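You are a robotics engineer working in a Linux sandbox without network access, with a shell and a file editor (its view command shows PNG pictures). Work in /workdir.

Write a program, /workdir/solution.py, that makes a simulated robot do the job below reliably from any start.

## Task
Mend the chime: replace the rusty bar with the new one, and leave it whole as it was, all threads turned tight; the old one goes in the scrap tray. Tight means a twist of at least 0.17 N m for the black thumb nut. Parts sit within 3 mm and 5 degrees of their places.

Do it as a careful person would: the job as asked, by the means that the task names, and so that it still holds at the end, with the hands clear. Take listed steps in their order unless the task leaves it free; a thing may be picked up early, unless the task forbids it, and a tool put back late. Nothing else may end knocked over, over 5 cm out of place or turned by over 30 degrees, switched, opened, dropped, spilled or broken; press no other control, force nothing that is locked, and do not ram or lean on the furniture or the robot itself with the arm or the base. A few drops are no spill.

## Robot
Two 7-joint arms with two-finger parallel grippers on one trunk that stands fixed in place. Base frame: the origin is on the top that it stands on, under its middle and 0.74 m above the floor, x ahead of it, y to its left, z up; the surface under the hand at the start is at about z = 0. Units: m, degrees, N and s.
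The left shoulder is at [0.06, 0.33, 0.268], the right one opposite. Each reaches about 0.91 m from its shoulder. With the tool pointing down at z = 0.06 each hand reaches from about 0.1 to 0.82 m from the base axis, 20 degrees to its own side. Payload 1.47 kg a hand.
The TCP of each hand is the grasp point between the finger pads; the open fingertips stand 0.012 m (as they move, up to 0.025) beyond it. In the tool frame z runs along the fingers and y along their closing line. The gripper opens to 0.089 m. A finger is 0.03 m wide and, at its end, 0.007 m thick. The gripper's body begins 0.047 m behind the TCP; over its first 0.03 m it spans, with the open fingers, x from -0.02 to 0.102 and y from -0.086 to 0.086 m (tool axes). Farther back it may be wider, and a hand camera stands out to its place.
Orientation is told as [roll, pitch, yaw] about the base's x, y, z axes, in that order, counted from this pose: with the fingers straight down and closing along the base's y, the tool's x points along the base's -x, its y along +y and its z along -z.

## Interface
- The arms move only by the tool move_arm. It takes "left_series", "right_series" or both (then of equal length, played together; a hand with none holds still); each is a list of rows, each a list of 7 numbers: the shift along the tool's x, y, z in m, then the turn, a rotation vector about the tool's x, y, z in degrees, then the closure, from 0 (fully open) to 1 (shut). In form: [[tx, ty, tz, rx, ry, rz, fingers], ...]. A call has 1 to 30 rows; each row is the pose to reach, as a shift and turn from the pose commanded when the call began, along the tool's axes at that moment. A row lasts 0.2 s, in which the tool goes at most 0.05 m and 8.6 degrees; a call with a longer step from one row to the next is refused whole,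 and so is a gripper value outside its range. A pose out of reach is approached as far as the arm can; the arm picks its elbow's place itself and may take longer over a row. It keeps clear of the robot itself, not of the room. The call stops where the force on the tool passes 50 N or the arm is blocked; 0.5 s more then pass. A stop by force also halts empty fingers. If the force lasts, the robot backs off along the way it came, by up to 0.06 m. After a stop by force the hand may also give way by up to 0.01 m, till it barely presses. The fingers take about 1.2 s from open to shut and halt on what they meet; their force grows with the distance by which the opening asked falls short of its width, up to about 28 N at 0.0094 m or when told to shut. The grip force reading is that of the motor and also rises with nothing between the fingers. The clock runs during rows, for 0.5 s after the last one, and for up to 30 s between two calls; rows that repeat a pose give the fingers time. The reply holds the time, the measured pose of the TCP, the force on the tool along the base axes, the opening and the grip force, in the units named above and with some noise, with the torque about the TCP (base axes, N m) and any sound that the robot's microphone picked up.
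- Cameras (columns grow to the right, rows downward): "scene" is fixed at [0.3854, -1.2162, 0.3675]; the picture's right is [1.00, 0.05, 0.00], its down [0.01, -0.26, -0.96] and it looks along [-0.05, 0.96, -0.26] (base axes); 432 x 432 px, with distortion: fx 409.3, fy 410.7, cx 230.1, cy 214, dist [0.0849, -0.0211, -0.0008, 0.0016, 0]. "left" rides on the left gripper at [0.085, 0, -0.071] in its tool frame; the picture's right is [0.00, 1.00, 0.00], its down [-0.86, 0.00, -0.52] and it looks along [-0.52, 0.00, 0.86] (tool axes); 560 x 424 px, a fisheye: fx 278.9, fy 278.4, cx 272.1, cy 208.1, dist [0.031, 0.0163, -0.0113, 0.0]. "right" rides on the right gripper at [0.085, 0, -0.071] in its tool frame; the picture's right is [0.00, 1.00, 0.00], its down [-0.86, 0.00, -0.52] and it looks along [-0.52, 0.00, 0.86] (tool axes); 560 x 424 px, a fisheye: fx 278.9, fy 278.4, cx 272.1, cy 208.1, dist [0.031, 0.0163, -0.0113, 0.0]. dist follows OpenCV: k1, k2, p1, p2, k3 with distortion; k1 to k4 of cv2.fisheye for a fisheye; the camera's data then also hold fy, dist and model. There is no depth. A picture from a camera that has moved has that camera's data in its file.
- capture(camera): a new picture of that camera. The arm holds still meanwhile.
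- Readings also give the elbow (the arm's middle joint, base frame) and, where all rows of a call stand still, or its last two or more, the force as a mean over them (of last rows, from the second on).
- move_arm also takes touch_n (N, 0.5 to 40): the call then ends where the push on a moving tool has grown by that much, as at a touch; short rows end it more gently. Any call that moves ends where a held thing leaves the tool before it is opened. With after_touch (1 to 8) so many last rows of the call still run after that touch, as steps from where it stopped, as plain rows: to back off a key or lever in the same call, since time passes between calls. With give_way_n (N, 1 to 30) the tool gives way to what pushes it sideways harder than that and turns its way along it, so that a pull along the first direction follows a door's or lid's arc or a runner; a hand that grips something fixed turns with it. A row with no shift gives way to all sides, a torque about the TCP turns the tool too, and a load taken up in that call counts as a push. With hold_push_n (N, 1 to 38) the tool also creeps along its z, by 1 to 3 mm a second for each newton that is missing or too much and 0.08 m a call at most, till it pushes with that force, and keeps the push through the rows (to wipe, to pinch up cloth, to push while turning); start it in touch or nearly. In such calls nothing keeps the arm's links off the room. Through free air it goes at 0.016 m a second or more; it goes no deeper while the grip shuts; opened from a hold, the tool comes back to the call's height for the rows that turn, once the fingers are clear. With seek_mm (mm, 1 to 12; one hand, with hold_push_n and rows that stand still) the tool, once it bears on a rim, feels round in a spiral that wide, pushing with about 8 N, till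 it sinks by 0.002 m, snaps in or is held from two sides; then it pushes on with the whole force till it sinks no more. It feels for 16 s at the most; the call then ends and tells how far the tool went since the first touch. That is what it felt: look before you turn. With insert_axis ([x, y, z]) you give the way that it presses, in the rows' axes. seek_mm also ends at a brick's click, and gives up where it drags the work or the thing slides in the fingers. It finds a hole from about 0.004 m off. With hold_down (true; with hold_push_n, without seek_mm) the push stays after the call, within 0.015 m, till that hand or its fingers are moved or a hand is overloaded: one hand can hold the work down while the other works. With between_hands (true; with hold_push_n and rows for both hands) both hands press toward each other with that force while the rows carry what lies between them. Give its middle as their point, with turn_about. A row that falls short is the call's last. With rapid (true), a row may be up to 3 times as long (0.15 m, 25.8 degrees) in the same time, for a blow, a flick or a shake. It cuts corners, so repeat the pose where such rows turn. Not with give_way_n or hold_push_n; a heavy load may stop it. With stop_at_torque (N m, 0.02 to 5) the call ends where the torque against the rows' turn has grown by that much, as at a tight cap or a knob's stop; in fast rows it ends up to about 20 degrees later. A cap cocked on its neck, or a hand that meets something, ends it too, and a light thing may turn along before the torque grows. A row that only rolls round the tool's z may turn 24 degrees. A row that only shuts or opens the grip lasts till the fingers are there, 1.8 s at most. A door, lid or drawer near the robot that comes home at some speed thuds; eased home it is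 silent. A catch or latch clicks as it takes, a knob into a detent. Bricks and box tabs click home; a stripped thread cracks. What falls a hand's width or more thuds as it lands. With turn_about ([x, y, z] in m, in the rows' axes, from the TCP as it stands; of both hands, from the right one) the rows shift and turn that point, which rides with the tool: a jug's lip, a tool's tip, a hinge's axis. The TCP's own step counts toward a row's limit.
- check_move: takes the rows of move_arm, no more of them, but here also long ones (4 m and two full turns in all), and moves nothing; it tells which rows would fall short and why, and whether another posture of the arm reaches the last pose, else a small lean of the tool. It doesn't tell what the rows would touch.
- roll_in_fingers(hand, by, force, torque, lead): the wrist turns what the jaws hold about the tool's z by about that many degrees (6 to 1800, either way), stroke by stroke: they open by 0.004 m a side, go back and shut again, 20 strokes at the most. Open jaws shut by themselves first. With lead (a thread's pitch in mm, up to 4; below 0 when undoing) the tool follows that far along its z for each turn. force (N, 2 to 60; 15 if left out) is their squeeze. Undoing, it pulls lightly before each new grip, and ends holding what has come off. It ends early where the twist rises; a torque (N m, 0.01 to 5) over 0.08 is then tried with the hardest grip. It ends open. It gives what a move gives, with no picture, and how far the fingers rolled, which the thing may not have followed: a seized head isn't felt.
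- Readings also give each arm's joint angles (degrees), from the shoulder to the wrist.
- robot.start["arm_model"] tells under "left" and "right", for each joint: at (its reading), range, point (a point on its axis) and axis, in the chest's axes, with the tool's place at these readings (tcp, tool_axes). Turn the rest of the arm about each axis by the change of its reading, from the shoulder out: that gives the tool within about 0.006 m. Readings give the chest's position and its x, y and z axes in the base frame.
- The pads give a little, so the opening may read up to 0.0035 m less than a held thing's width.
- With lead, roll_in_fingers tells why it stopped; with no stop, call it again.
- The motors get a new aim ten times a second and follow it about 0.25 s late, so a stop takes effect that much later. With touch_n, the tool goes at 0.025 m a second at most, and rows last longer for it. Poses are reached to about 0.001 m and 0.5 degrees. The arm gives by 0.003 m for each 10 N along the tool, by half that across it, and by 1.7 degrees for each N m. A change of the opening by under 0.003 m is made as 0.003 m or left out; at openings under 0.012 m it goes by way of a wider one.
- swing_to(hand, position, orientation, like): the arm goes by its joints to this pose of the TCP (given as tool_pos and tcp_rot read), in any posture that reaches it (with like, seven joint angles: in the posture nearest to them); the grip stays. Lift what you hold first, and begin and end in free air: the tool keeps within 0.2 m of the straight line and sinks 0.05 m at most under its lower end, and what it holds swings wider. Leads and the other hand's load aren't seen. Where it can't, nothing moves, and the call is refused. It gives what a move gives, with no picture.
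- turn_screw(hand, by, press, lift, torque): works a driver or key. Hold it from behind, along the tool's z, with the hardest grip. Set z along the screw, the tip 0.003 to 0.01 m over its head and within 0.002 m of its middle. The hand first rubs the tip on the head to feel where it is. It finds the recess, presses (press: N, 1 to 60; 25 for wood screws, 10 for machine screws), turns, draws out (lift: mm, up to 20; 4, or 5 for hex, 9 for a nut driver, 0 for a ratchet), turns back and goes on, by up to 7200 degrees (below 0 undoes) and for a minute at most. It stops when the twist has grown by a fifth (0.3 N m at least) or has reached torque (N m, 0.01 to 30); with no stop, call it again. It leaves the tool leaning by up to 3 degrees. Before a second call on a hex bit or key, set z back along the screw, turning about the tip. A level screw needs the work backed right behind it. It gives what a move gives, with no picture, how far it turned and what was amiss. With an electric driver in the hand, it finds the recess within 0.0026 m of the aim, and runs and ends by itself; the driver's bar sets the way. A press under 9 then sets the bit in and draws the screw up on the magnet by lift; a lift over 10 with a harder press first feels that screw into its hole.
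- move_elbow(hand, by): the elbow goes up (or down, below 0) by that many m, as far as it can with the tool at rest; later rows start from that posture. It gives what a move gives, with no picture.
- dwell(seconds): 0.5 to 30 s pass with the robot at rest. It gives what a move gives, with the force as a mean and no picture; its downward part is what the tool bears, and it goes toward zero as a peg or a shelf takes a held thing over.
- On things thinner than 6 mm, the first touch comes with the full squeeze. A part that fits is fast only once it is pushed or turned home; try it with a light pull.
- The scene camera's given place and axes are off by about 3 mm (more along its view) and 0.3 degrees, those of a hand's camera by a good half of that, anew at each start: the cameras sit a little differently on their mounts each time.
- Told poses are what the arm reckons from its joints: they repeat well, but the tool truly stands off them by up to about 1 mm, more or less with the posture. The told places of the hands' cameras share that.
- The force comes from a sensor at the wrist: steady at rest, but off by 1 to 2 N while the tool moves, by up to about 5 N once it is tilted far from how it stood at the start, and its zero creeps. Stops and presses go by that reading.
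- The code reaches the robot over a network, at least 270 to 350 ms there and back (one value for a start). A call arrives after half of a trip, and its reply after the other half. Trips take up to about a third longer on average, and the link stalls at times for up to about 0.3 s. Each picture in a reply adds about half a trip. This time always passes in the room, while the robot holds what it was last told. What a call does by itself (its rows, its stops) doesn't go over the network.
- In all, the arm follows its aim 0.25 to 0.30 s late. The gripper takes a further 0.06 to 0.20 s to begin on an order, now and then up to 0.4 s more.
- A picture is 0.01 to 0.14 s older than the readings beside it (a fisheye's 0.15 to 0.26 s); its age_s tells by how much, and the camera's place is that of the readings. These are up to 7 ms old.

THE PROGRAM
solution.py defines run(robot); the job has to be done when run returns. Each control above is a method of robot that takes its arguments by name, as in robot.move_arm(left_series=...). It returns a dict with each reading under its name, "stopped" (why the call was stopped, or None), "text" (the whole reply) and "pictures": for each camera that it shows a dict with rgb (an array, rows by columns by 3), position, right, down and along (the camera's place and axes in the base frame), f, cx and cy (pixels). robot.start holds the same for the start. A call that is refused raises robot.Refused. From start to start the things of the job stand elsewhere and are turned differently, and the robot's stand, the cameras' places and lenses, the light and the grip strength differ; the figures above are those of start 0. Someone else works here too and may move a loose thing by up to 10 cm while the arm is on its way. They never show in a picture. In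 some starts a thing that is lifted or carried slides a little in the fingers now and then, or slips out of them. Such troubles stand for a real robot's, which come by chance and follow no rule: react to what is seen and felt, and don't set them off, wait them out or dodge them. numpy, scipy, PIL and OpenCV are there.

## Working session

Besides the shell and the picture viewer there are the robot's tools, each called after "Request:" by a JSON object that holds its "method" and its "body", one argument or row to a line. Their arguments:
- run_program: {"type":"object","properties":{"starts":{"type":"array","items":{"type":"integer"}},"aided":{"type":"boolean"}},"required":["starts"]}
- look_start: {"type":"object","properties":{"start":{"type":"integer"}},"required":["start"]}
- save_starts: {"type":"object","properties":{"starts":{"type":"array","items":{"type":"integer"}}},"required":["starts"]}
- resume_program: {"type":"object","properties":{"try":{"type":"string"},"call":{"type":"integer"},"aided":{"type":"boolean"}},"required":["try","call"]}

Start 0 reads:
clock: 0.0
left_tool_pos: [0.4618, -0.0317, 0.2461]
left_tcp_rot: [0.0, 0.0, 0.1]
left_ft_force: [0.0, 0.1, 0.1]
left_moment: [-0.01, 0.01, 0.0]
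left_grip_width: 0.0889
left_grasp_force: 0.1
left_joint angles: [33.3, 13.1, 9.7, 97.7, -2.3, 69.3, -136.3]
left_elbow: [0.153, 0.2581, 0.542]
right_tool_pos: [0.419, -0.485, 0.2508]
right_tcp_rot: [-0.1, 0.0, 0.0]
right_ft_force: [0.1, 0.0, 0.1]
right_moment: [0.01, 0.01, 0.0]
right_grip_width: 0.0889
right_grasp_force: 0.1
right_joint angles: [-71.5, -22.4, 42.6, 129.1, 16.0, 68.4, 142.8]
right_elbow: [0.0698, -0.247, 0.5539]
chest position: [0.0, 0.0, 0.268]
chest axes: [[1.0, 0.0, 0.0], [0.0, 1.0, 0.0], [0.0, 0.0, 1.0]]
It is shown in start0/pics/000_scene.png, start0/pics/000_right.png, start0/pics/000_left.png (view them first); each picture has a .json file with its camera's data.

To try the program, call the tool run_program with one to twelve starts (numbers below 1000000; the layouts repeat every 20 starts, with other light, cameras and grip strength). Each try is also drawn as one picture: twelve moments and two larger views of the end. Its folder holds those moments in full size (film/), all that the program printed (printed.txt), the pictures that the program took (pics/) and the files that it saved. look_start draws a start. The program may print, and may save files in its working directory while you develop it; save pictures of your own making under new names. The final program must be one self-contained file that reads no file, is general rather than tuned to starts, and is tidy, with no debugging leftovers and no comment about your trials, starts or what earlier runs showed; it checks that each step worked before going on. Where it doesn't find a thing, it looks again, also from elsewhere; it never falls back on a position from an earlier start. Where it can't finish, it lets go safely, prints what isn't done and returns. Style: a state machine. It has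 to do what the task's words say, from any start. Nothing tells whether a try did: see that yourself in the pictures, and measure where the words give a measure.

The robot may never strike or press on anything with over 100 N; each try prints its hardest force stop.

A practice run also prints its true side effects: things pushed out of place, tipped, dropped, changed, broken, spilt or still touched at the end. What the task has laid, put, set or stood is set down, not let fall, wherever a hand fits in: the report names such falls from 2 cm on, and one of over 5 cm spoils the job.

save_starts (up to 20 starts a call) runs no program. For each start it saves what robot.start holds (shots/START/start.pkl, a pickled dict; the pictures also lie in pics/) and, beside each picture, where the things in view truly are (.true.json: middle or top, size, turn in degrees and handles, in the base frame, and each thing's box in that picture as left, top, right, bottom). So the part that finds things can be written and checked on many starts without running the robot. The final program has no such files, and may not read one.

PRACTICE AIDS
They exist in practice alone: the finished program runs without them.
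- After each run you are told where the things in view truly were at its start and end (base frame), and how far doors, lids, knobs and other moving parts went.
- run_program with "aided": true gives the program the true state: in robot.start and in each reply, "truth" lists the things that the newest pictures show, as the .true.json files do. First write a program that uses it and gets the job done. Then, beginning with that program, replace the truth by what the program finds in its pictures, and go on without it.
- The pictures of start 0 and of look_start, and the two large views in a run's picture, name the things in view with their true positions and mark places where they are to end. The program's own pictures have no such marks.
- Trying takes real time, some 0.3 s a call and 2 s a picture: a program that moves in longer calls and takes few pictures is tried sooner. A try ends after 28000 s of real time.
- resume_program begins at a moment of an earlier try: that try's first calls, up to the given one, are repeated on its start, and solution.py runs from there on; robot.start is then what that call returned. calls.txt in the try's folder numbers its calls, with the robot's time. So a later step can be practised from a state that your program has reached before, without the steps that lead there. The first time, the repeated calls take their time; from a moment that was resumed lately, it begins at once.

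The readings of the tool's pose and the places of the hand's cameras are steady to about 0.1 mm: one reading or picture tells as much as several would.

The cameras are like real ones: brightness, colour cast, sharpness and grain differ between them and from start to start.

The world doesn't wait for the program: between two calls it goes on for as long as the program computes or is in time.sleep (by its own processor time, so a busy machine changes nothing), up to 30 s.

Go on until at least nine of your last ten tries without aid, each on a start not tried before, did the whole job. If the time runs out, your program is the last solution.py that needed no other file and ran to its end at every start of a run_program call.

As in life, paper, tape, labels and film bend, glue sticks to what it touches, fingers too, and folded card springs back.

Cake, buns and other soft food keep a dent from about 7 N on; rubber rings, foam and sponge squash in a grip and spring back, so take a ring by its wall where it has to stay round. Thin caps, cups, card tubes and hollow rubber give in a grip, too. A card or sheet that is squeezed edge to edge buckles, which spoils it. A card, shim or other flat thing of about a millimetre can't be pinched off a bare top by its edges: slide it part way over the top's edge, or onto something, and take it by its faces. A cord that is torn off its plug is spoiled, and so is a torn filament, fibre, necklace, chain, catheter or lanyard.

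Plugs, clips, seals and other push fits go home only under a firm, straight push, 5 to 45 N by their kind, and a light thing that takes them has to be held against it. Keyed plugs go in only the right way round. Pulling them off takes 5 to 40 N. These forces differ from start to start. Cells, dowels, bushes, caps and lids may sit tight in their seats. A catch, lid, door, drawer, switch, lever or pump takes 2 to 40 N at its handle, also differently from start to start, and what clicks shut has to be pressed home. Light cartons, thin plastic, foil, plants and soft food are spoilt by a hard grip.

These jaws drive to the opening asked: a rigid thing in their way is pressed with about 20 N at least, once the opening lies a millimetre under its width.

```bash
cd /workdir; ls -laR . | head -50; for f in start0/pics/*.json; do echo $f; cat $f; echo; done; nproc; free -g; python3 -c "import cv2, scipy, numpy; print(cv2.__version__, scipy.__version__, numpy.__version__)"
```

```text
.:
total 16
drwxr-xr-x  4 agent agent 4096 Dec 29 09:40 .
drwxr-xr-x 22 root  root  4096 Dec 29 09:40 ..
drwxr-xr-x  2 agent agent 4096 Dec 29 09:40 pics
drwxr-xr-x  3 agent agent 4096 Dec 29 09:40 start0

./pics:
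total 8
drwxr-xr-x 2 agent agent 4096 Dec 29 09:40 .
drwxr-xr-x 4 agent agent 4096 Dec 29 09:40 ..

./start0:
total 12
drwxr-xr-x 3 agent agent 4096 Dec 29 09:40 .
drwxr-xr-x 4 agent agent 4096 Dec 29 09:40 ..
drwxr-xr-x 2 agent agent 4096 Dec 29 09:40 pics

./start0/pics:
total 944
drwxr-xr-x 2 agent agent   4096 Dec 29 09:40 .
drwxr-xr-x 3 agent agent   4096 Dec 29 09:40 ..
-rw-r--r-- 1 agent agent    269 Jan  1  1970 000_left.json
-rw-r--r-- 1 agent agent 324303 Jan  1  1970 000_left.png
-rw-r--r-- 1 agent agent    267 Jan  1  1970 000_right.json
-rw-r--r-- 1 agent agent 324575 Jan  1  1970 000_right.png
-rw-r--r-- 1 agent agent    277 Jan  1  1970 000_scene.json
-rw-r--r-- 1 agent agent 290307 Jan  1  1970 000_scene.png
start0/pics/000_left.json
{"position": [0.3769, -0.0318, 0.3175], "right": [-0.0008, 1.0, -0.001], "down": [0.8567, 0.0012, 0.5159], "along": [0.5159, -0.0004, -0.8567], "f": 278.9, "cx": 272.1, "cy": 208.1, "fy": 278.4, "dist": [0.031, 0.0163, -0.0113, 0.0], "model": "fisheye", "age_s": 0.217}
start0/pics/000_right.json
{"position": [0.3335, -0.4855, 0.3217], "right": [-0.0004, 1.0, -0.0032], "down": [0.856, 0.002, 0.5169], "along": [0.5169, -0.0025, -0.856], "f": 278.9, "cx": 272.1, "cy": 208.1, "fy": 278.4, "dist": [0.031, 0.0163, -0.0113, 0.0], "model": "fisheye", "age_s": 0.181}
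start0/pics/000_scene.json
{"position": [0.3854, -1.2162, 0.3675], "right": [0.9987, 0.0503, 0.0], "down": [0.0133, -0.2635, -0.9646], "along": [-0.0485, 0.9634, -0.2638], "f": 409.3, "cx": 230.1, "cy": 214.0, "fy": 410.7, "dist": [0.0849, -0.0211, -0.0008, 0.0016, 0], "model": "radial", "age_s": 0.101}
2
               total        used        free      shared  buff/cache   available
Mem:               3           0           3           0           0           3
Swap:              0           0           0
4.12.0 1.16.1 2.3.5
```

View /workdir/start0/pics/000_scene.png

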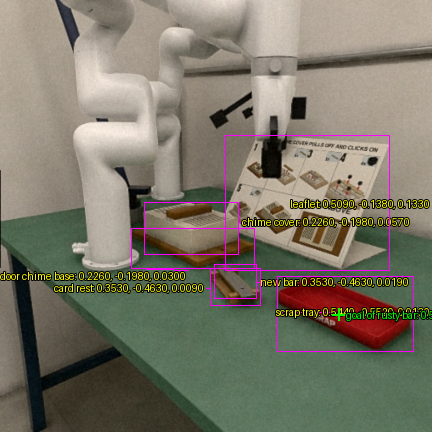

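View /workdir/start0/pics/000_right.png

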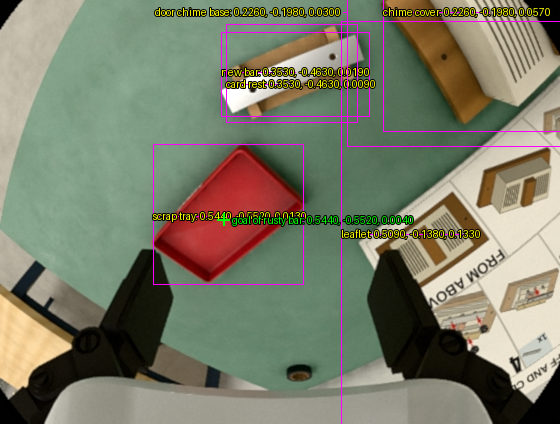

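View /workdir/start0/pics/000_left.png

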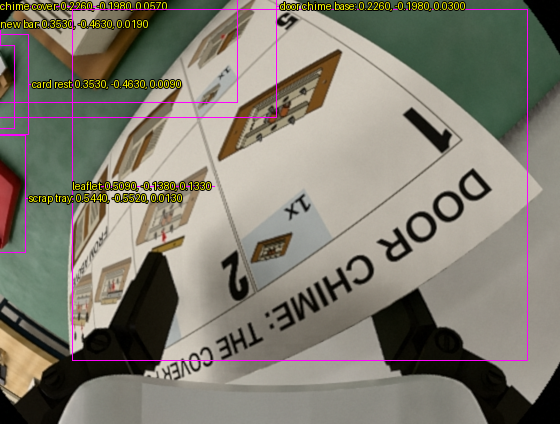

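Request:
{"method": "save_starts", "body": {
  "starts": [0,1,2,3,4,5,6,7,8,9,10,11,12,13,14,15,16,17,18,19]
}}

```text
shots/0: start.pkl, pics/000_scene.true.json, pics/000_right.true.json, pics/000_left.true.json
shots/1: start.pkl, pics/000_scene.true.json, pics/000_right.true.json, pics/000_left.true.json
shots/2: start.pkl, pics/000_scene.true.json, pics/000_right.true.json, pics/000_left.true.json
shots/3: start.pkl, pics/000_scene.true.json, pics/000_right.true.json, pics/000_left.true.json
shots/4: start.pkl, pics/000_scene.true.json, pics/000_right.true.json, pics/000_left.true.json
shots/5: start.pkl, pics/000_scene.true.json, pics/000_right.true.json, pics/000_left.true.json
shots/6: start.pkl, pics/000_scene.true.json, pics/000_right.true.json, pics/000_left.true.json
shots/7: start.pkl, pics/000_scene.true.json, pics/000_right.true.json, pics/000_left.true.json
shots/8: start.pkl, pics/000_scene.true.json, pics/000_right.true.json, pics/000_left.true.json
shots/9: start.pkl, pics/000_scene.true.json, pics/000_right.true.json, pics/000_left.true.json
shots/10: start.pkl, pics/000_scene.true.json, pics/000_right.true.json, pics/000_left.true.json
shots/11: start.pkl, pics/000_scene.true.json, pics/000_right.true.json, pics/000_left.true.json
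shots/12: start.pkl, pics/000_scene.true.json, pics/000_right.true.json, pics/000_left.true.json
shots/13: start.pkl, pics/000_scene.true.json, pics/000_right.true.json, pics/000_left.true.json
shots/14: start.pkl, pics/000_scene.true.json, pics/000_right.true.json, pics/000_left.true.json
shots/15: start.pkl, pics/000_scene.true.json, pics/000_right.true.json, pics/000_left.true.json
shots/16: start.pkl, pics/000_scene.true.json, pics/000_right.true.json, pics/000_left.true.json
shots/17: start.pkl, pics/000_scene.true.json, pics/000_right.true.json, pics/000_left.true.json
shots/18: start.pkl, pics/000_scene.true.json, pics/000_right.true.json, pics/000_left.true.json
shots/19: start.pkl, pics/000_scene.true.json, pics/000_right.true.json, pics/000_left.true.json
```

```bash
cd /workdir; ls -R shots/0; for c in scene right left; do cat shots/0/pics/000_$c.true.json; echo; done; python3 -c "
import pickle
s=pickle.load(open('shots/0/start.pkl','rb'))
for k,v in s.items():
    if k=='pictures':
        for c,p in v.items(): print(c,{a:(b if a!='rgb' else b.shape) for a,b in p.items()})
    else: print(k,':',v)
"
```

```text
shots/0:
pics
start.pkl

shots/0/pics:
000_left.json
000_left.png
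000_left.true.json
000_right.json
000_right.png
000_right.true.json
000_scene.json
000_scene.png
000_scene.true.json
{"time_s": 0.0, "things": [{"name": "new bar", "centre": [0.353, -0.463, 0.019], "size": [0.152, 0.028, 0.004], "yaw": -66.0, "tilt": 0, "foot_top_z": [0.017, 0.022], "box": [214, 264, 256, 298]}, {"name": "chime cover", "centre": [0.226, -0.198, 0.057], "size": [0.209, 0.151, 0.078], "yaw": -45.0, "tilt": 0, "foot_top_z": [0.018, 0.096], "box": [144, 202, 238, 254]}, {"name": "scrap tray", "top": [0.544, -0.552, 0.004], "size": [0.19, 0.1], "yaw": -45.0}, {"name": "leaflet", "centre": [0.509, -0.138, 0.133], "size": [0.42, 0.193, 0.265], "yaw": -46.0, "tilt": 0, "foot_top_z": [0.0, 0.265], "box": [225, 135, 389, 270]}, {"name": "card rest", "centre": [0.353, -0.463, 0.009], "size": [0.12, 0.06, 0.017], "yaw": -66.0, "tilt": 0, "foot_top_z": [0.0, 0.017], "box": [210, 268, 260, 305]}, {"name": "scrap tray", "centre": [0.544, -0.552, 0.013], "size": [0.2, 0.11, 0.025], "yaw": -45.0, "tilt": 0, "foot_top_z": [0.0, 0.025], "box": [277, 276, 413, 351]}, {"name": "door chime base", "centre": [0.226, -0.198, 0.03], "size": [0.3, 0.18, 0.061], "yaw": -45.0, "tilt": 0, "foot_top_z": [0.0, 0.061], "box": [131, 228, 254, 268]}]}
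{"time_s": 0.0, "things": [{"name": "new bar", "centre": [0.353, -0.463, 0.019], "size": [0.152, 0.028, 0.004], "yaw": -66.0, "tilt": 0, "foot_top_z": [0.017, 0.022], "box": [221, 32, 369, 116]}, {"name": "chime cover", "centre": [0.226, -0.198, 0.057], "size": [0.209, 0.151, 0.078], "yaw": -45.0, "tilt": 0, "foot_top_z": [0.018, 0.096], "box": [383, -109, 596, 131]}, {"name": "scrap tray", "top": [0.544, -0.552, 0.004], "size": [0.19, 0.1], "yaw": -45.0}, {"name": "leaflet", "centre": [0.509, -0.138, 0.133], "size": [0.42, 0.193, 0.265], "yaw": -46.0, "tilt": 0, "foot_top_z": [0.0, 0.265], "box": [341, 21, 588, 445]}, {"name": "card rest", "centre": [0.353, -0.463, 0.009], "size": [0.12, 0.06, 0.017], "yaw": -66.0, "tilt": 0, "foot_top_z": [0.0, 0.017], "box": [226, 24, 357, 122]}, {"name": "scrap tray", "centre": [0.544, -0.552, 0.013], "size": [0.2, 0.11, 0.025], "yaw": -45.0, "tilt": 0, "foot_top_z": [0.0, 0.025], "box": [153, 144, 303, 284]}, {"name": "door chime base", "centre": [0.226, -0.198, 0.03], "size": [0.3, 0.18, 0.061], "yaw": -45.0, "tilt": 0, "foot_top_z": [0.0, 0.061], "box": [347, -116, 575, 146]}]}
{"time_s": 0.0, "things": [{"name": "new bar", "centre": [0.353, -0.463, 0.019], "size": [0.152, 0.028, 0.004], "yaw": -66.0, "tilt": 0, "foot_top_z": [0.017, 0.022], "box": [-43, 45, 14, 128]}, {"name": "chime cover", "centre": [0.226, -0.198, 0.057], "size": [0.209, 0.151, 0.078], "yaw": -45.0, "tilt": 0, "foot_top_z": [0.018, 0.096], "box": [-44, -120, 237, 102]}, {"name": "scrap tray", "top": [0.544, -0.552, 0.004], "size": [0.19, 0.1], "yaw": -45.0}, {"name": "leaflet", "centre": [0.509, -0.138, 0.133], "size": [0.42, 0.193, 0.265], "yaw": -46.0, "tilt": 0, "foot_top_z": [0.0, 0.265], "box": [72, 9, 527, 360]}, {"name": "card rest", "centre": [0.353, -0.463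, 0.009], "size": [0.12, 0.06, 0.017], "yaw": -66.0, "tilt": 0, "foot_top_z": [0.0, 0.017], "box": [-45, 34, 28, 134]}, {"name": "scrap tray", "centre": [0.544, -0.552, 0.013], "size": [0.2, 0.11, 0.025], "yaw": -45.0, "tilt": 0, "foot_top_z": [0.0, 0.025], "box": [-32, 135, 25, 252]}, {"name": "door chime base", "centre": [0.226, -0.198, 0.03], "size": [0.3, 0.18, 0.061], "yaw": -45.0, "tilt": 0, "foot_top_z": [0.0, 0.061], "box": [-15, -121, 276, 117]}]}
stopped : None
text : clock: 0.0
left_tool_pos: [0.4618, -0.0317, 0.2461]
left_tcp_rot: [0.0, 0.0, 0.1]
left_ft_force: [0.0, 0.1, 0.1]
left_moment: [-0.01, 0.01, 0.0]
left_grip_width: 0.0889
left_grasp_force: 0.1
left_joint angles: [33.3, 13.1, 9.7, 97.7, -2.3, 69.3, -136.3]
left_elbow: [0.153, 0.2581, 0.542]
right_tool_pos: [0.419, -0.485, 0.2508]
right_tcp_rot: [-0.1, 0.0, 0.0]
right_ft_force: [0.1, 0.0, 0.1]
right_moment: [0.01, 0.01, 0.0]
right_grip_width: 0.0889
right_grasp_force: 0.1
right_joint angles: [-71.5, -22.4, 42.6, 129.1, 16.0, 68.4, 142.8]
right_elbow: [0.0698, -0.247, 0.5539]
chest position: [0.0, 0.0, 0.268]
chest axes: [[1.0, 0.0, 0.0], [0.0, 1.0, 0.0], [0.0, 0.0, 1.0]]
clock : 0.0
left_tool_pos : [0.4618, -0.0317, 0.2461]
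left_tcp_rot : [0.0, 0.0, 0.1]
left_ft_force : [0.0, 0.1, 0.1]
left_moment : [-0.01, 0.01, 0.0]
left_grip_width : 0.0889
left_grasp_force : 0.1
left_joint angles : [33.3, 13.1, 9.7, 97.7, -2.3, 69.3, -136.3]
left_elbow : [0.153, 0.2581, 0.542]
right_tool_pos : [0.419, -0.485, 0.2508]
right_tcp_rot : [-0.1, 0.0, 0.0]
right_ft_force : [0.1, 0.0, 0.1]
right_moment : [0.01, 0.01, 0.0]
right_grip_width : 0.0889
right_grasp_force : 0.1
right_joint angles : [-71.5, -22.4, 42.6, 129.1, 16.0, 68.4, 142.8]
right_elbow : [0.0698, -0.247, 0.5539]
chest position : [0.0, 0.0, 0.268]
chest axes : [[1.0, 0.0, 0.0], [0.0, 1.0, 0.0], [0.0, 0.0, 1.0]]
scene {'position': array([ 0.3854, -1.2162,  0.3675]), 'right': array([0.9987, 0.0503, 0.    ]), 'down': array([ 0.0133, -0.2635, -0.9646]), 'along': array([-0.0485,  0.9634, -0.2638]), 'f': 409.3, 'cx': 230.1, 'cy': 214.0, 'fy': 410.7, 'dist': array([ 0.0849, -0.0211, -0.0008,  0.0016,  0.    ]), 'model': 'radial', 'age_s': 0.101, 'rgb': (432, 432, 3)}
right {'position': array([ 0.3335, -0.4855,  0.3217]), 'right': array([-4.0e-04,  1.0e+00, -3.2e-03]), 'down': array([0.856 , 0.002 , 0.5169]), 'along': array([ 0.5169, -0.0025, -0.856 ]), 'f': 278.9, 'cx': 272.1, 'cy': 208.1, 'fy': 278.4, 'dist': array([ 0.031 ,  0.0163, -0.0113,  0.    ]), 'model': 'fisheye', 'age_s': 0.181, 'rgb': (424, 560, 3)}
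left {'position': array([ 0.3769, -0.0318,  0.3175]), 'right': array([-8.e-04,  1.e+00, -1.e-03]), 'down': array([0.8567, 0.0012, 0.5159]), 'along': array([ 5.159e-01, -4.000e-04, -8.567e-01]), 'f': 278.9, 'cx': 272.1, 'cy': 208.1, 'fy': 278.4, 'dist': array([ 0.031 ,  0.0163, -0.0113,  0.    ]), 'model': 'fisheye', 'age_s': 0.217, 'rgb': (424, 560, 3)}
arm_model : {'left': {'at': [33.34, 13.14, 9.68, 97.74, -2.31, 69.35, -136.34], 'range': [[-175.0, 175.0], [-116.0, 118.0], [-175.0, 175.0], [-3.0, 181.0], [-175.0, 175.0], [-95.0, 178.0], [-175.0, 175.0]], 'point': [[0.06, 0.33, 0.0], [0.06, 0.33, 0.0], [0.1157, 0.2934, 0.2854], [0.1529, 0.2583, 0.2736], [0.407, 0.0208, 0.2251], [0.407, 0.0208, 0.2251], [0.4619, -0.0316, 0.128]], 'axis': [[0.0, 0.0, -1.0], [0.5495, 0.8355, 0.0], [-0.1899, 0.1249, -0.9738], [0.6785, 0.7336, -0.0382], [-0.6775, 0.6451, 0.3532], [0.6894, 0.7244, -0.0006], [0.0007, 0.0001, 1.0]], 'slides': [False, False, False, False, False, False, False], 'tcp': [0.4618, -0.0316, -0.0218], 'tool_axes': [[-1.0, -0.0013, 0.0007], [-0.0013, 1.0, -0.0001], [-0.0007, -0.0001, -1.0]]}, 'right': {'at': [-71.53, -22.4, 42.62, 129.14, 16.02, 68.43, 142.82], 'range': [[-175.0, 175.0], [-116.0, 118.0], [-175.0, 175.0], [-3.0, 181.0], [-175.0, 175.0], [-95.0, 178.0], [-175.0, 175.0]], 'point': [[0.06, -0.33, 0.0], [0.06, -0.33, 0.0], [0.0246, -0.2241, 0.2709], [0.0697, -0.2467, 0.2856], [0.3583, -0.4386, 0.2296], [0.3583, -0.4386, 0.2296], [0.419, -0.4847, 0.1327]], 'axis': [[0.0, 0.0, 1.0], [0.9485, 0.3169, 0.0], [-0.1208, 0.3614, 0.9245], [0.4996, 0.8269, -0.258], [0.7415, -0.5623, -0.3661], [0.6038, 0.7971, -0.0012], [0.0006, -0.0019, -1.0]], 'slides': [False, False, False, False, False, False, False], 'tcp': [0.419, -0.485, -0.0171], 'tool_axes': [[-1.0, -0.0007, -0.0006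], [-0.0007, 1.0, -0.0019], [0.0006, -0.0019, -1.0]]}}
```

```bash
cd /workdir; mkdir -p tmp; python3 -c "
import pickle,cv2,numpy as np
for part in range(2):
  ims=[]
  for i in range(part*10,part*10+10):
    s=pickle.load(open(f'shots/{i}/start.pkl','rb'))
    im=s['pictures']['scene']['rgb'][:,:,::-1].copy()
    cv2.putText(im,str(i),(5,25),0,0.9,(0,255,255),2)
    ims.append(cv2.resize(im,(432,432)))
  ims+= [np.zeros_like(ims[0])]*2
  cv2.imwrite(f'tmp/scenes{part}.png',np.vstack([np.hstack(ims[k*4:k*4+4]) for k in range(3)]))
"
```

```text
(no output)
```

View /workdir/tmp/scenes0.png

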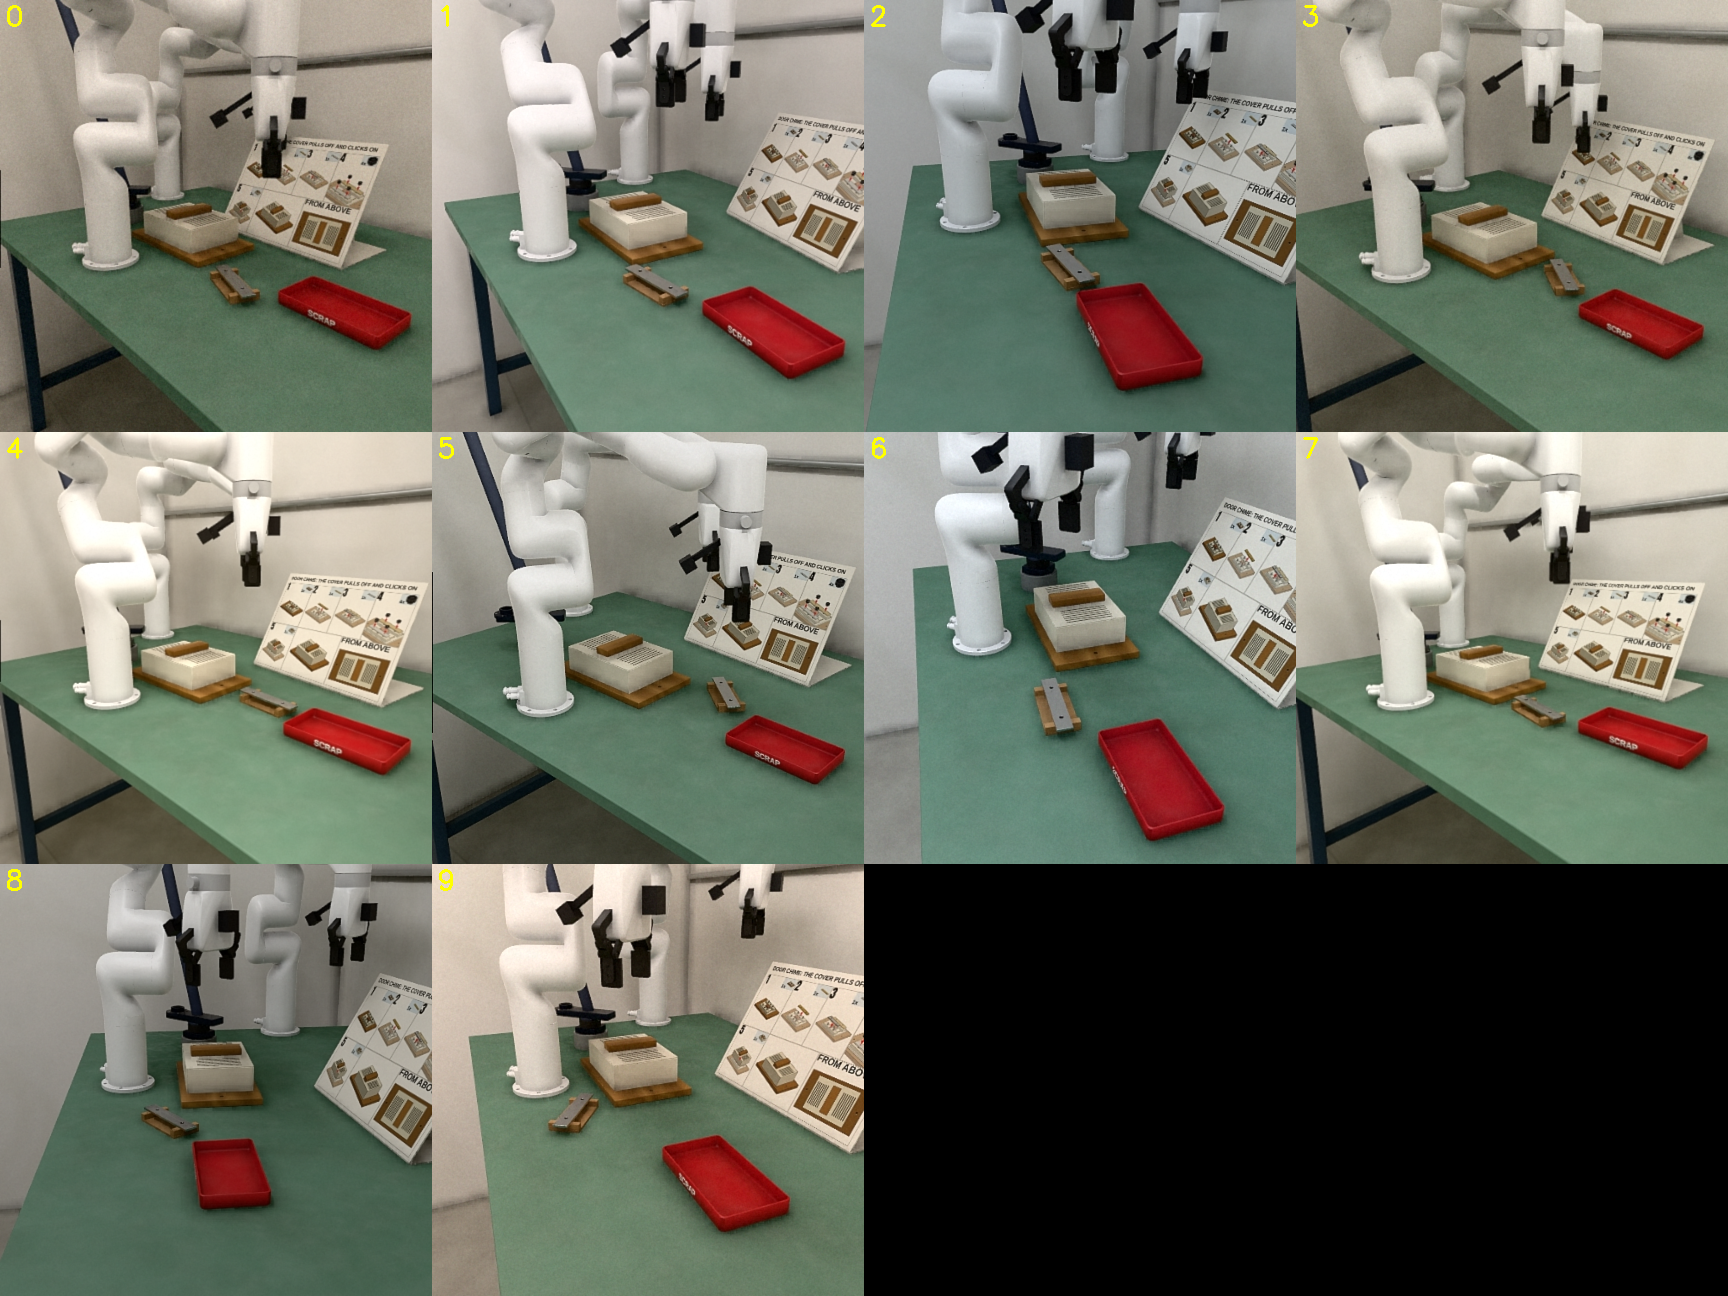

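View /workdir/tmp/scenes1.png

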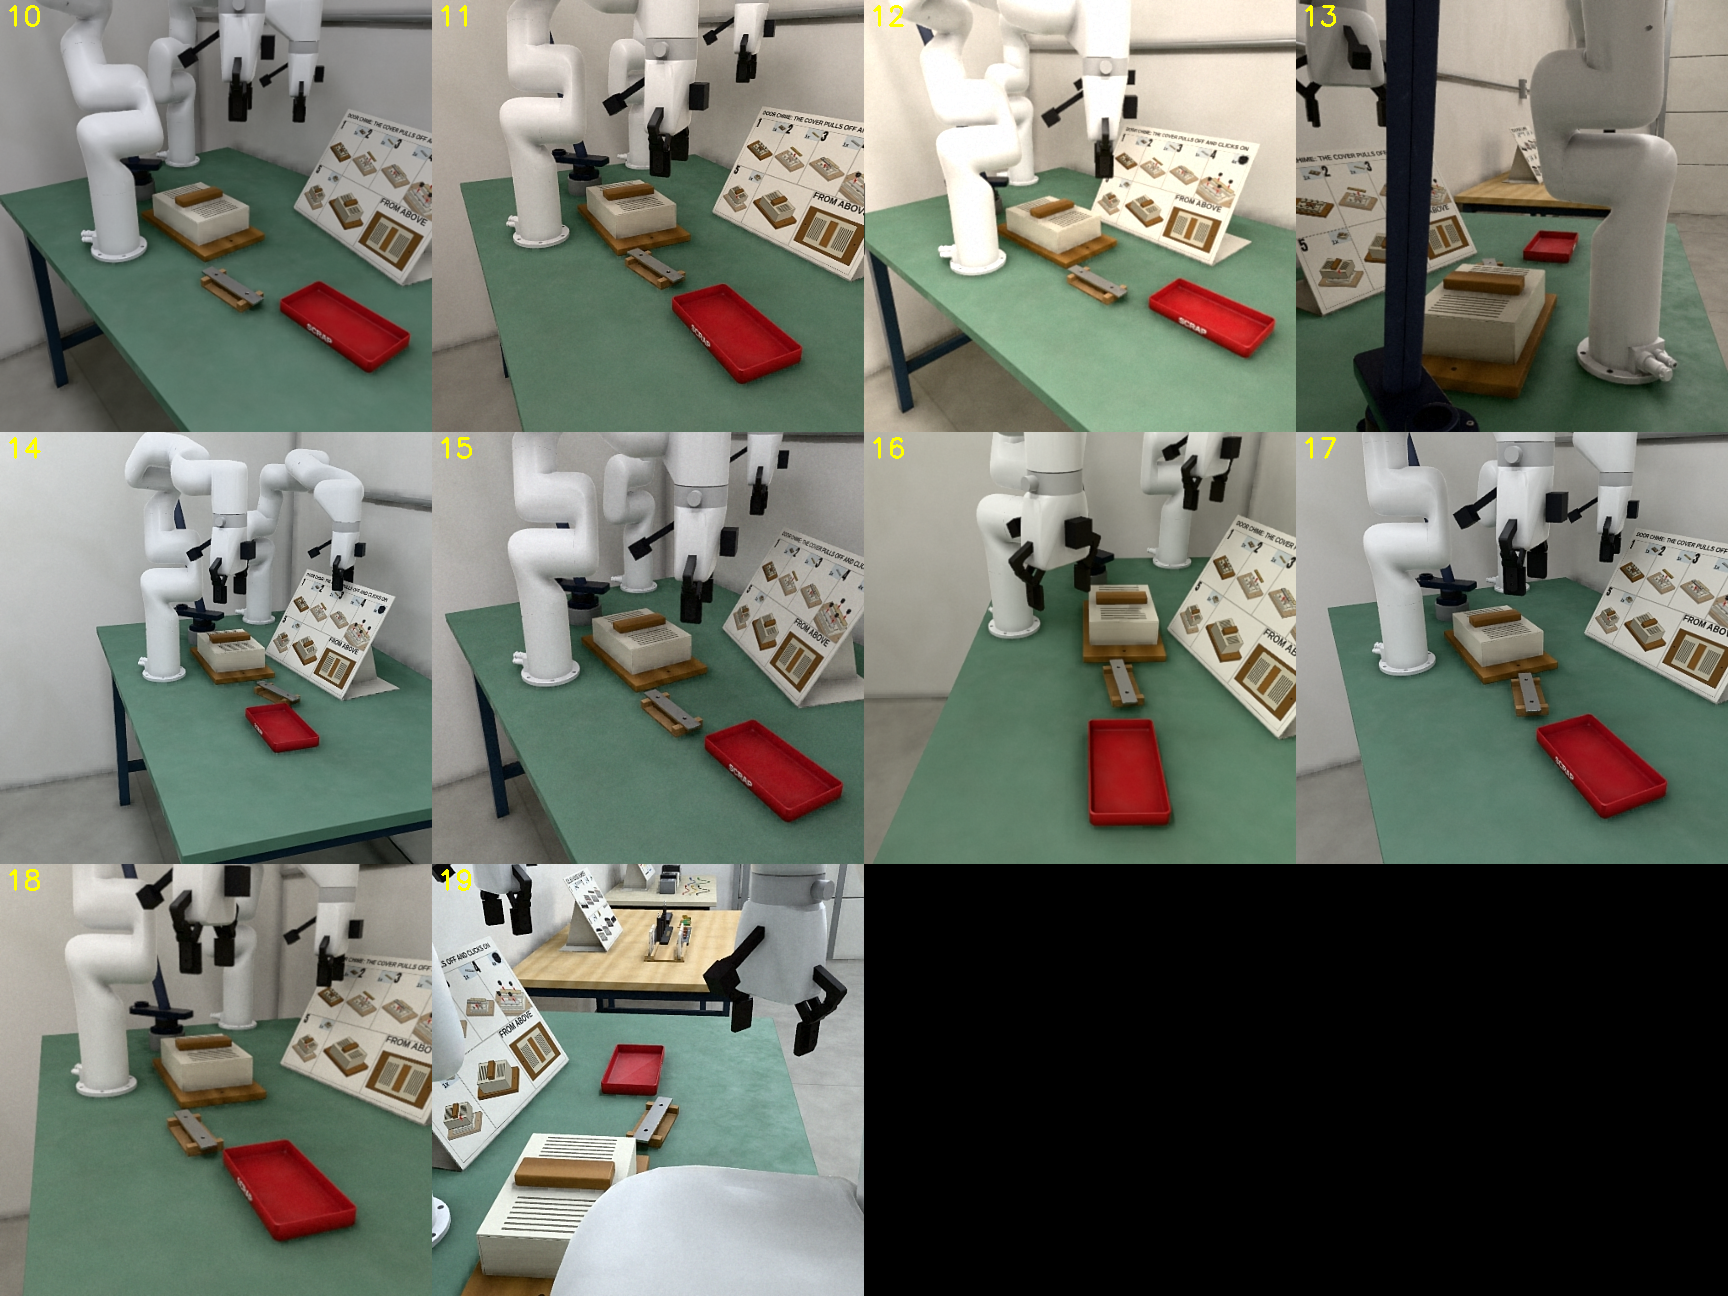

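```bash
cd /workdir; python3 -c "
import pickle,json
for i in range(20):
    s=pickle.load(open(f'shots/{i}/start.pkl','rb'))
    th={}
    for c in ['scene','right','left']:
        for t in json.load(open(f'shots/{i}/pics/000_{c}.true.json'))['things']:
            if 'centre' in t: th[t['name']]=t
    print(i,'L',s['left_tool_pos'],'R',s['right_tool_pos'],'cam',s['pictures']['scene']['position'], s['left_tcp_rot'], s['right_tcp_rot'])
    for n in sorted(th): print('    ',n,th[n]['centre'],th[n]['size'],th[n]['yaw'])
"
```

```text
0 L [0.4618, -0.0317, 0.2461] R [0.419, -0.485, 0.2508] cam [ 0.3854 -1.2162  0.3675] [0.0, 0.0, 0.1] [-0.1, 0.0, 0.0]
     card rest [0.353, -0.463, 0.009] [0.12, 0.06, 0.017] -66.0
     chime cover [0.226, -0.198, 0.057] [0.209, 0.151, 0.078] -45.0
     door chime base [0.226, -0.198, 0.03] [0.3, 0.18, 0.061] -45.0
     leaflet [0.509, -0.138, 0.133] [0.42, 0.193, 0.265] -46.0
     new bar [0.353, -0.463, 0.019] [0.152, 0.028, 0.004] -66.0
     scrap tray [0.544, -0.552, 0.013] [0.2, 0.11, 0.025] -45.0
1 L [0.3862, -0.0617, 0.2801] R [0.3517, -0.3737, 0.3399] cam [ 0.538  -1.2124  0.4064] [0.0, 0.0, 0.0] [0.0, 0.0, 0.1]
     card rest [0.338, -0.452, 0.009] [0.12, 0.06, 0.017] -37.0
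     chime cover [0.226, -0.198, 0.057] [0.209, 0.151, 0.078] -45.0
     door chime base [0.226, -0.198, 0.03] [0.3, 0.18, 0.061] -45.0
     leaflet [0.618, -0.076, 0.133] [0.42, 0.193, 0.265] -52.0
     new bar [0.338, -0.452, 0.019] [0.152, 0.028, 0.004] -37.0
     scrap tray [0.544, -0.552, 0.013] [0.2, 0.11, 0.025] -45.0
2 L [0.4551, -0.0848, 0.2684] R [0.4412, -0.4897, 0.3213] cam [ 0.7751 -1.0927  0.3979] [-0.1, 0.0, 0.0] [0.0, 0.0, 0.0]
     card rest [0.369, -0.429, 0.009] [0.12, 0.06, 0.017] -36.0
     chime cover [0.226, -0.198, 0.057] [0.209, 0.151, 0.078] -45.0
     door chime base [0.226, -0.198, 0.03] [0.3, 0.18, 0.061] -45.0
     leaflet [0.572, -0.105, 0.133] [0.42, 0.193, 0.265] -32.0
     new bar [0.369, -0.429, 0.019] [0.152, 0.028, 0.004] -36.0
     scrap tray [0.544, -0.552, 0.013] [0.2, 0.11, 0.025] -45.0
3 L [0.461, -0.0363, 0.2242] R [0.3643, -0.4283, 0.3323] cam [ 0.3786 -1.5389  0.5506] [0.0, 0.0, -0.3] [0.0, 0.0, 0.0]
     card rest [0.413, -0.37, 0.009] [0.12, 0.06, 0.017] -78.0
     chime cover [0.226, -0.198, 0.057] [0.209, 0.151, 0.078] -45.0
     door chime base [0.226, -0.198, 0.03] [0.3, 0.18, 0.061] -45.0
     leaflet [0.569, -0.05, 0.133] [0.42, 0.193, 0.265] -49.0
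     new bar [0.413, -0.37, 0.019] [0.152, 0.028, 0.004] -78.0
     scrap tray [0.544, -0.552, 0.013] [0.2, 0.11, 0.025] -45.0
4 L [0.3903, -0.0312, 0.299] R [0.3804, -0.4004, 0.2902] cam [ 0.3267 -1.2341  0.365 ] [0.0, 0.0, 0.0] [0.0, 0.0, 0.0]
     card rest [0.422, -0.378, 0.009] [0.12, 0.06, 0.017] -49.0
     chime cover [0.226, -0.198, 0.057] [0.209, 0.151, 0.078] -45.0
     door chime base [0.226, -0.198, 0.03] [0.3, 0.18, 0.061] -45.0
     leaflet [0.618, -0.167, 0.133] [0.42, 0.193, 0.265] -52.0
     new bar [0.422, -0.378, 0.019] [0.152, 0.028, 0.004] -49.0
     scrap tray [0.544, -0.552, 0.013] [0.2, 0.11, 0.025] -45.0
5 L [0.4603, -0.0457, 0.2516] R [0.4532, -0.4828, 0.2738] cam [ 0.269  -1.5143  0.6144] [0.0, 0.0, 0.0] [0.1, 0.0, 0.0]
     card rest [0.467, -0.325, 0.009] [0.12, 0.06, 0.017] -84.0
     chime cover [0.226, -0.198, 0.057] [0.209, 0.151, 0.078] -45.0
     door chime base [0.226, -0.198, 0.03] [0.3, 0.18, 0.061] -45.0
     leaflet [0.611, -0.051, 0.133] [0.42, 0.193, 0.265] -50.0
     new bar [0.467, -0.325, 0.019] [0.152, 0.028, 0.004] -84.0
     scrap tray [0.544, -0.552, 0.013] [0.2, 0.11, 0.025] -45.0
6 L [0.3897, -0.0358, 0.3228] R [0.3691, -0.5242, 0.3367] cam [ 0.7079 -1.0722  0.5218] [0.0, 0.0, 0.0] [-0.1, -0.1, 0.0]
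     card rest [0.334, -0.477, 0.009] [0.12, 0.06, 0.017] -48.0
     chime cover [0.226, -0.198, 0.057] [0.209, 0.151, 0.078] -45.0
     door chime base [0.226, -0.198, 0.03] [0.3, 0.18, 0.061] -45.0
     leaflet [0.58, -0.089, 0.133] [0.42, 0.193, 0.265] -41.0
     new bar [0.334, -0.477, 0.019] [0.152, 0.028, 0.004] -48.0
     scrap tray [0.544, -0.552, 0.013] [0.2, 0.11, 0.025] -45.0
7 L [0.4618, -0.0277, 0.3543] R [0.4067, -0.4359, 0.2918] cam [ 0.3339 -1.2313  0.3213] [0.0, 0.0, 0.0] [0.0, 0.0, -0.1]
     card rest [0.365, -0.427, 0.009] [0.12, 0.06, 0.017] -59.0
     chime cover [0.226, -0.198, 0.057] [0.209, 0.151, 0.078] -45.0
     door chime base [0.226, -0.198, 0.03] [0.3, 0.18, 0.061] -45.0
     leaflet [0.593, -0.136, 0.133] [0.42, 0.193, 0.265] -49.0
     new bar [0.365, -0.427, 0.019] [0.152, 0.028, 0.004] -59.0
     scrap tray [0.544, -0.552, 0.013] [0.2, 0.11, 0.025] -45.0
8 L [0.4628, -0.0176, 0.3027] R [0.3796, -0.3973, 0.3029] cam [ 1.1154 -1.2723  0.4801] [-0.1, -0.1, 0.0] [0.0, 0.0, 0.0]
     card rest [0.313, -0.452, 0.009] [0.12, 0.06, 0.017] -13.0
     chime cover [0.226, -0.198, 0.057] [0.209, 0.151, 0.078] -45.0
     door chime base [0.226, -0.198, 0.03] [0.3, 0.18, 0.061] -45.0
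     leaflet [0.651, -0.118, 0.133] [0.42, 0.193, 0.265] -36.0
     new bar [0.313, -0.452, 0.019] [0.152, 0.028, 0.004] -13.0
     scrap tray [0.544, -0.552, 0.013] [0.2, 0.11, 0.025] -45.0
9 L [0.4622, -0.0212, 0.3341] R [0.3801, -0.5157, 0.3029] cam [ 0.6854 -1.14    0.4051] [0.0, 0.0, 0.1] [0.0, 0.0, 0.0]
     card rest [0.216, -0.437, 0.009] [0.12, 0.06, 0.017] -78.0
     chime cover [0.226, -0.198, 0.057] [0.209, 0.151, 0.078] -45.0
     door chime base [0.226, -0.198, 0.03] [0.3, 0.18, 0.061] -45.0
     leaflet [0.631, -0.172, 0.133] [0.42, 0.193, 0.265] -42.0
     new bar [0.216, -0.437, 0.019] [0.152, 0.028, 0.004] -78.0
     scrap tray [0.544, -0.552, 0.013] [0.2, 0.11, 0.025] -45.0
10 L [0.4627, -0.0008, 0.2573] R [0.351, -0.4138, 0.352] cam [ 0.4318 -1.2068  0.5134] [0.0, 0.0, -0.1] [0.0, 0.0, 0.0]
     card rest [0.341, -0.473, 0.009] [0.12, 0.06, 0.017] -41.0
     chime cover [0.226, -0.198, 0.057] [0.209, 0.151, 0.078] -45.0
     door chime base [0.226, -0.198, 0.03] [0.3, 0.18, 0.061] -45.0
     leaflet [0.653, -0.177, 0.133] [0.42, 0.193, 0.265] -60.0
     new bar [0.341, -0.473, 0.019] [0.152, 0.028, 0.004] -41.0
     scrap tray [0.544, -0.552, 0.013] [0.2, 0.11, 0.025] -45.0
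11 L [0.4625, -0.0166, 0.3465] R [0.4232, -0.4876, 0.2548] cam [ 0.6266 -1.1432  0.4368] [0.0, 0.0, 0.0] [-0.1, -0.1, 0.0]
     card rest [0.365, -0.407, 0.009] [0.12, 0.06, 0.017] -33.0
     chime cover [0.226, -0.198, 0.057] [0.209, 0.151, 0.078] -45.0
     door chime base [0.226, -0.198, 0.03] [0.3, 0.18, 0.061] -45.0
     leaflet [0.627, -0.114, 0.133] [0.42, 0.193, 0.265] -39.0
     new bar [0.365, -0.407, 0.019] [0.152, 0.028, 0.004] -33.0
     scrap tray [0.544, -0.552, 0.013] [0.2, 0.11, 0.025] -45.0
12 L [0.3884, -0.0536, 0.3027] R [0.348, -0.4749, 0.2775] cam [ 0.3239 -1.192   0.4643] [-0.1, -0.1, 0.0] [0.1, 0.1, 0.0]
     card rest [0.337, -0.446, 0.009] [0.12, 0.06, 0.017] -45.0
     chime cover [0.226, -0.198, 0.057] [0.209, 0.151, 0.078] -45.0
     door chime base [0.226, -0.198, 0.03] [0.3, 0.18, 0.061] -45.0
     leaflet [0.535, -0.134, 0.133] [0.42, 0.193, 0.265] -47.0
     new bar [0.337, -0.446, 0.019] [0.152, 0.028, 0.004] -45.0
     scrap tray [0.544, -0.552, 0.013] [0.2, 0.11, 0.025] -45.0
13 L [0.3878, -0.055, 0.3309] R [0.3823, -0.5325, 0.2961] cam [-0.3824  0.1078  0.3474] [0.0, 0.0, 0.0] [0.0, 0.0, 0.0]
     card rest [0.442, -0.324, 0.009] [0.12, 0.06, 0.017] -22.0
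     chime cover [0.226, -0.198, 0.057] [0.209, 0.151, 0.078] -45.0
     door chime base [0.226, -0.198, 0.03] [0.3, 0.18, 0.061] -45.0
     leaflet [0.611, -0.143, 0.133] [0.42, 0.193, 0.265] -64.0
     new bar [0.442, -0.324, 0.019] [0.152, 0.028, 0.004] -22.0
     scrap tray [0.544, -0.552, 0.013] [0.2, 0.11, 0.025] -45.0
14 L [0.492, -0.0288, 0.2573] R [0.3837, -0.5303, 0.322] cam [ 1.0058 -1.718   0.637 ] [0.0, 0.0, 0.0] [0.0, 0.0, -0.1]
     card rest [0.421, -0.334, 0.009] [0.12, 0.06, 0.017] -26.0
     chime cover [0.191, -0.163, 0.057] [0.209, 0.151, 0.078] -45.0
     door chime base [0.191, -0.163, 0.03] [0.3, 0.18, 0.061] -45.0
     leaflet [0.472, -0.076, 0.133] [0.42, 0.193, 0.265] -37.0
     new bar [0.421, -0.334, 0.019] [0.152, 0.028, 0.004] -26.0
     scrap tray [0.509, -0.516, 0.013] [0.2, 0.11, 0.025] -45.0
15 L [0.4625, -0.0059, 0.3279] R [0.4132, -0.49, 0.2462] cam [ 0.5395 -1.2007  0.4941] [0.0, 0.1, 0.0] [0.0, 0.0, 0.0]
     card rest [0.359, -0.438, 0.009] [0.12, 0.06, 0.017] -42.0
     chime cover [0.226, -0.198, 0.057] [0.209, 0.151, 0.078] -45.0
     door chime base [0.226, -0.198, 0.03] [0.3, 0.18, 0.061] -45.0
     leaflet [0.574, -0.114, 0.133] [0.42, 0.193, 0.265] -62.0
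     new bar [0.359, -0.438, 0.019] [0.152, 0.028, 0.004] -42.0
     scrap tray [0.544, -0.552, 0.013] [0.2, 0.11, 0.025] -45.0
16 L [0.3869, -0.0565, 0.3112] R [0.4143, -0.4893, 0.2446] cam [ 0.9223 -0.9298  0.5251] [0.0, 0.1, -0.1] [-0.1, 0.0, 0.0]
     card rest [0.428, -0.346, 0.009] [0.12, 0.06, 0.017] -38.0
     chime cover [0.262, -0.163, 0.057] [0.209, 0.151, 0.078] -45.0
     door chime base [0.262, -0.163, 0.03] [0.3, 0.18, 0.061] -45.0
     leaflet [0.573, -0.095, 0.133] [0.42, 0.193, 0.265] -28.0
     new bar [0.428, -0.346, 0.019] [0.152, 0.028, 0.004] -38.0
     scrap tray [0.58, -0.516, 0.013] [0.2, 0.11, 0.025] -45.0
17 L [0.461, -0.034, 0.2245] R [0.4207, -0.5174, 0.2807] cam [ 0.643  -1.1355  0.4522] [0.1, 0.0, -0.1] [0.0, 0.1, 0.0]
     card rest [0.379, -0.393, 0.009] [0.12, 0.06, 0.017] -64.0
     chime cover [0.226, -0.198, 0.057] [0.209, 0.151, 0.078] -45.0
     door chime base [0.226, -0.198, 0.03] [0.3, 0.18, 0.061] -45.0
     leaflet [0.627, -0.084, 0.133] [0.42, 0.193, 0.265] -41.0
     new bar [0.379, -0.393, 0.019] [0.152, 0.028, 0.004] -64.0
     scrap tray [0.544, -0.552, 0.013] [0.2, 0.11, 0.025] -45.0
18 L [0.4597, -0.0528, 0.2247] R [0.4038, -0.4977, 0.2981] cam [ 0.7432 -1.1227  0.371 ] [0.0, 0.0, 0.0] [0.0, -0.1, 0.0]
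     card rest [0.354, -0.463, 0.009] [0.12, 0.06, 0.017] -41.0
     chime cover [0.226, -0.198, 0.057] [0.209, 0.151, 0.078] -45.0
     door chime base [0.226, -0.198, 0.03] [0.3, 0.18, 0.061] -45.0
     leaflet [0.568, -0.045, 0.133] [0.42, 0.193, 0.265] -32.0
     new bar [0.354, -0.463, 0.019] [0.152, 0.028, 0.004] -41.0
     scrap tray [0.544, -0.552, 0.013] [0.2, 0.11, 0.025] -45.0
19 L [0.3589, 0.5415, 0.3329] R [0.4586, 0.0642, 0.2602] cam [-0.0414 -0.323   0.5018] [0.0, 0.0, 0.1] [0.0, 0.0, 0.0]
     card rest [0.478, 0.315, 0.009] [0.12, 0.06, 0.017] 33.0
     chime cover [0.233, 0.191, 0.057] [0.209, 0.151, 0.078] 45.0
     door chime base [0.233, 0.191, 0.03] [0.3, 0.18, 0.061] 45.0
     leaflet [0.285, 0.604, 0.133] [0.42, 0.193, 0.265] 36.0
     new bar [0.478, 0.315, 0.019] [0.152, 0.028, 0.004] 33.0
     scrap tray [0.587, 0.509, 0.013] [0.2, 0.11, 0.025] 45.0
```

```bash
cd /workdir; cat > lib0.py <<'EOF'
import numpy as np, cv2, pickle, json, math
from scipy.spatial.transform import Rotation as Rot
R0=np.diag([-1.,1,-1])
def rpy(r,p,y): return Rot.from_euler('xyz',[r,p,y],degrees=True).as_matrix()@R0
def unrpy(R): return Rot.from_matrix(R@R0).as_euler('xyz',degrees=True)
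class Hand:
    def __init__(s,robot,name):
        s.robot=robot; s.name=name; s.last=robot.start; s.sync(); s.g=max(0.,1-s.last[name+'_grip_width']/0.089)
        if s.g<0.02: s.g=0.
    def sync(s):
        s.p=np.array(s.last[s.name+'_tool_pos'],float); s.R=rpy(*s.last[s.name+'_tcp_rot'])
    def rd(s,k): return s.last[s.name+'_'+k]
    def show(s,tag=''):
        print(tag,'t',s.last['clock'],'pos',s.rd('tool_pos'),'rot',s.rd('tcp_rot'),'F',s.rd('ft_force'),'M',s.rd('moment'),'w',s.rd('grip_width'),'gf',s.rd('grasp_force'),'J',s.rd('joint angles'),'stop',s.last['stopped'])
        ex=[l for l in s.last['text'].split('\n') if not l.startswith(('left_','right_','clock','chest'))]
        if ex: print('    ',ex)
    def go(s,p=None,R=None,g=None,step=0.04,astep=8,hold=0,**kw):
        p=s.p if p is None else np.array(p,float); R=s.R if R is None else R
        if g is not None: s.g=g
        while True:
            d=s.R.T@(p-s.p); rv=Rot.from_matrix(s.R.T@R).as_rotvec(degrees=True)
            n=max(1,int(math.ceil(max(np.linalg.norm(d)/step,np.linalg.norm(rv)/astep))))
            m=min(n,30-hold)
            rows=[[*(d*i/n),*(rv*i/n),s.g] for i in range(1,m+1)]
            if m==n: rows+=[rows[-1]]*hold
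            rows=[[float(x) for x in r] for r in rows]
            s.last=s.robot.move_arm(**{s.name+'_series':rows},**kw)
            if s.last['stopped'] or kw.get('hold_push_n') or kw.get('give_way_n'): s.sync(); return s.last
            s.p=s.p+s.R@(d*m/n); s.R=s.R@Rot.from_rotvec(rv*m/n,degrees=True).as_matrix()
            if m==n: return s.last
    def grip(s,g): return s.go(g=g)
    def open(s,w): return s.go(g=1-w/0.089)
    def snap(s,tag,cam=None):
        r=s.robot.capture(camera=cam or s.name); pic=r['pictures'][cam or s.name]
        pickle.dump({'pic':pic,'truth':r.get('truth'),'read':{k:v for k,v in r.items() if k not in('pictures','truth')}},open(tag+'.pkl','wb'))
        cv2.imwrite(tag+'.png',pic['rgb'][:,:,::-1]); return r
CAM=np.array([0.085,0,-0.071]); ALONG=np.array([-0.516,0,0.857])
EOF
cat > mk.sh <<'EOF'
#!/bin/bash
cat lib0.py $1 > solution.py
EOF
chmod +x mk.sh
cat > p1.py <<'EOF'
def run(robot):
    print(robot.start.get('truth'))
    H=Hand(robot,'right'); L=Hand(robot,'left')
    L.go([0.40,0.30,0.33]); L.show()
    H.go([0.38,-0.42,0.33]); H.show()
    c=np.array([0.509,-0.138,0.133]); n=np.array([-np.sin(np.radians(46)),-np.cos(np.radians(46)),0]); u=np.array([np.cos(np.radians(-46)),np.sin(np.radians(-46)),0])
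    R=rpy(0,-22,44)
    for i,(a,h,d) in enumerate([(0,0.0,0.30),(-0.11,0.03,0.22),(0,0.03,0.22),(0.11,0.03,0.22)]):
        tgt=c+n*0.02+u*a+[0,0,h]
        cam=tgt-d*(R@ALONG)
        H.go(cam-R@CAM,R,hold=1); H.show(); H.snap(f'leaf{i}')
    H.go([0.3,-0.3,0.3]);
    for i,(y,z) in enumerate([(-45,0.25),(45,0.25),(45,0.18),(0,0.25)]):
        R=rpy(0,0,y); tgt=np.array([0.226,-0.198,0.05])
        p=tgt+[0,0,z-0.05]
        H.go(p,R,hold=1); H.show(); r=H.snap(f'top{i}')
    print(r.get('truth'))
    print(r['text'])
EOF
./mk.sh p1.py
```

```text
(no output)
```

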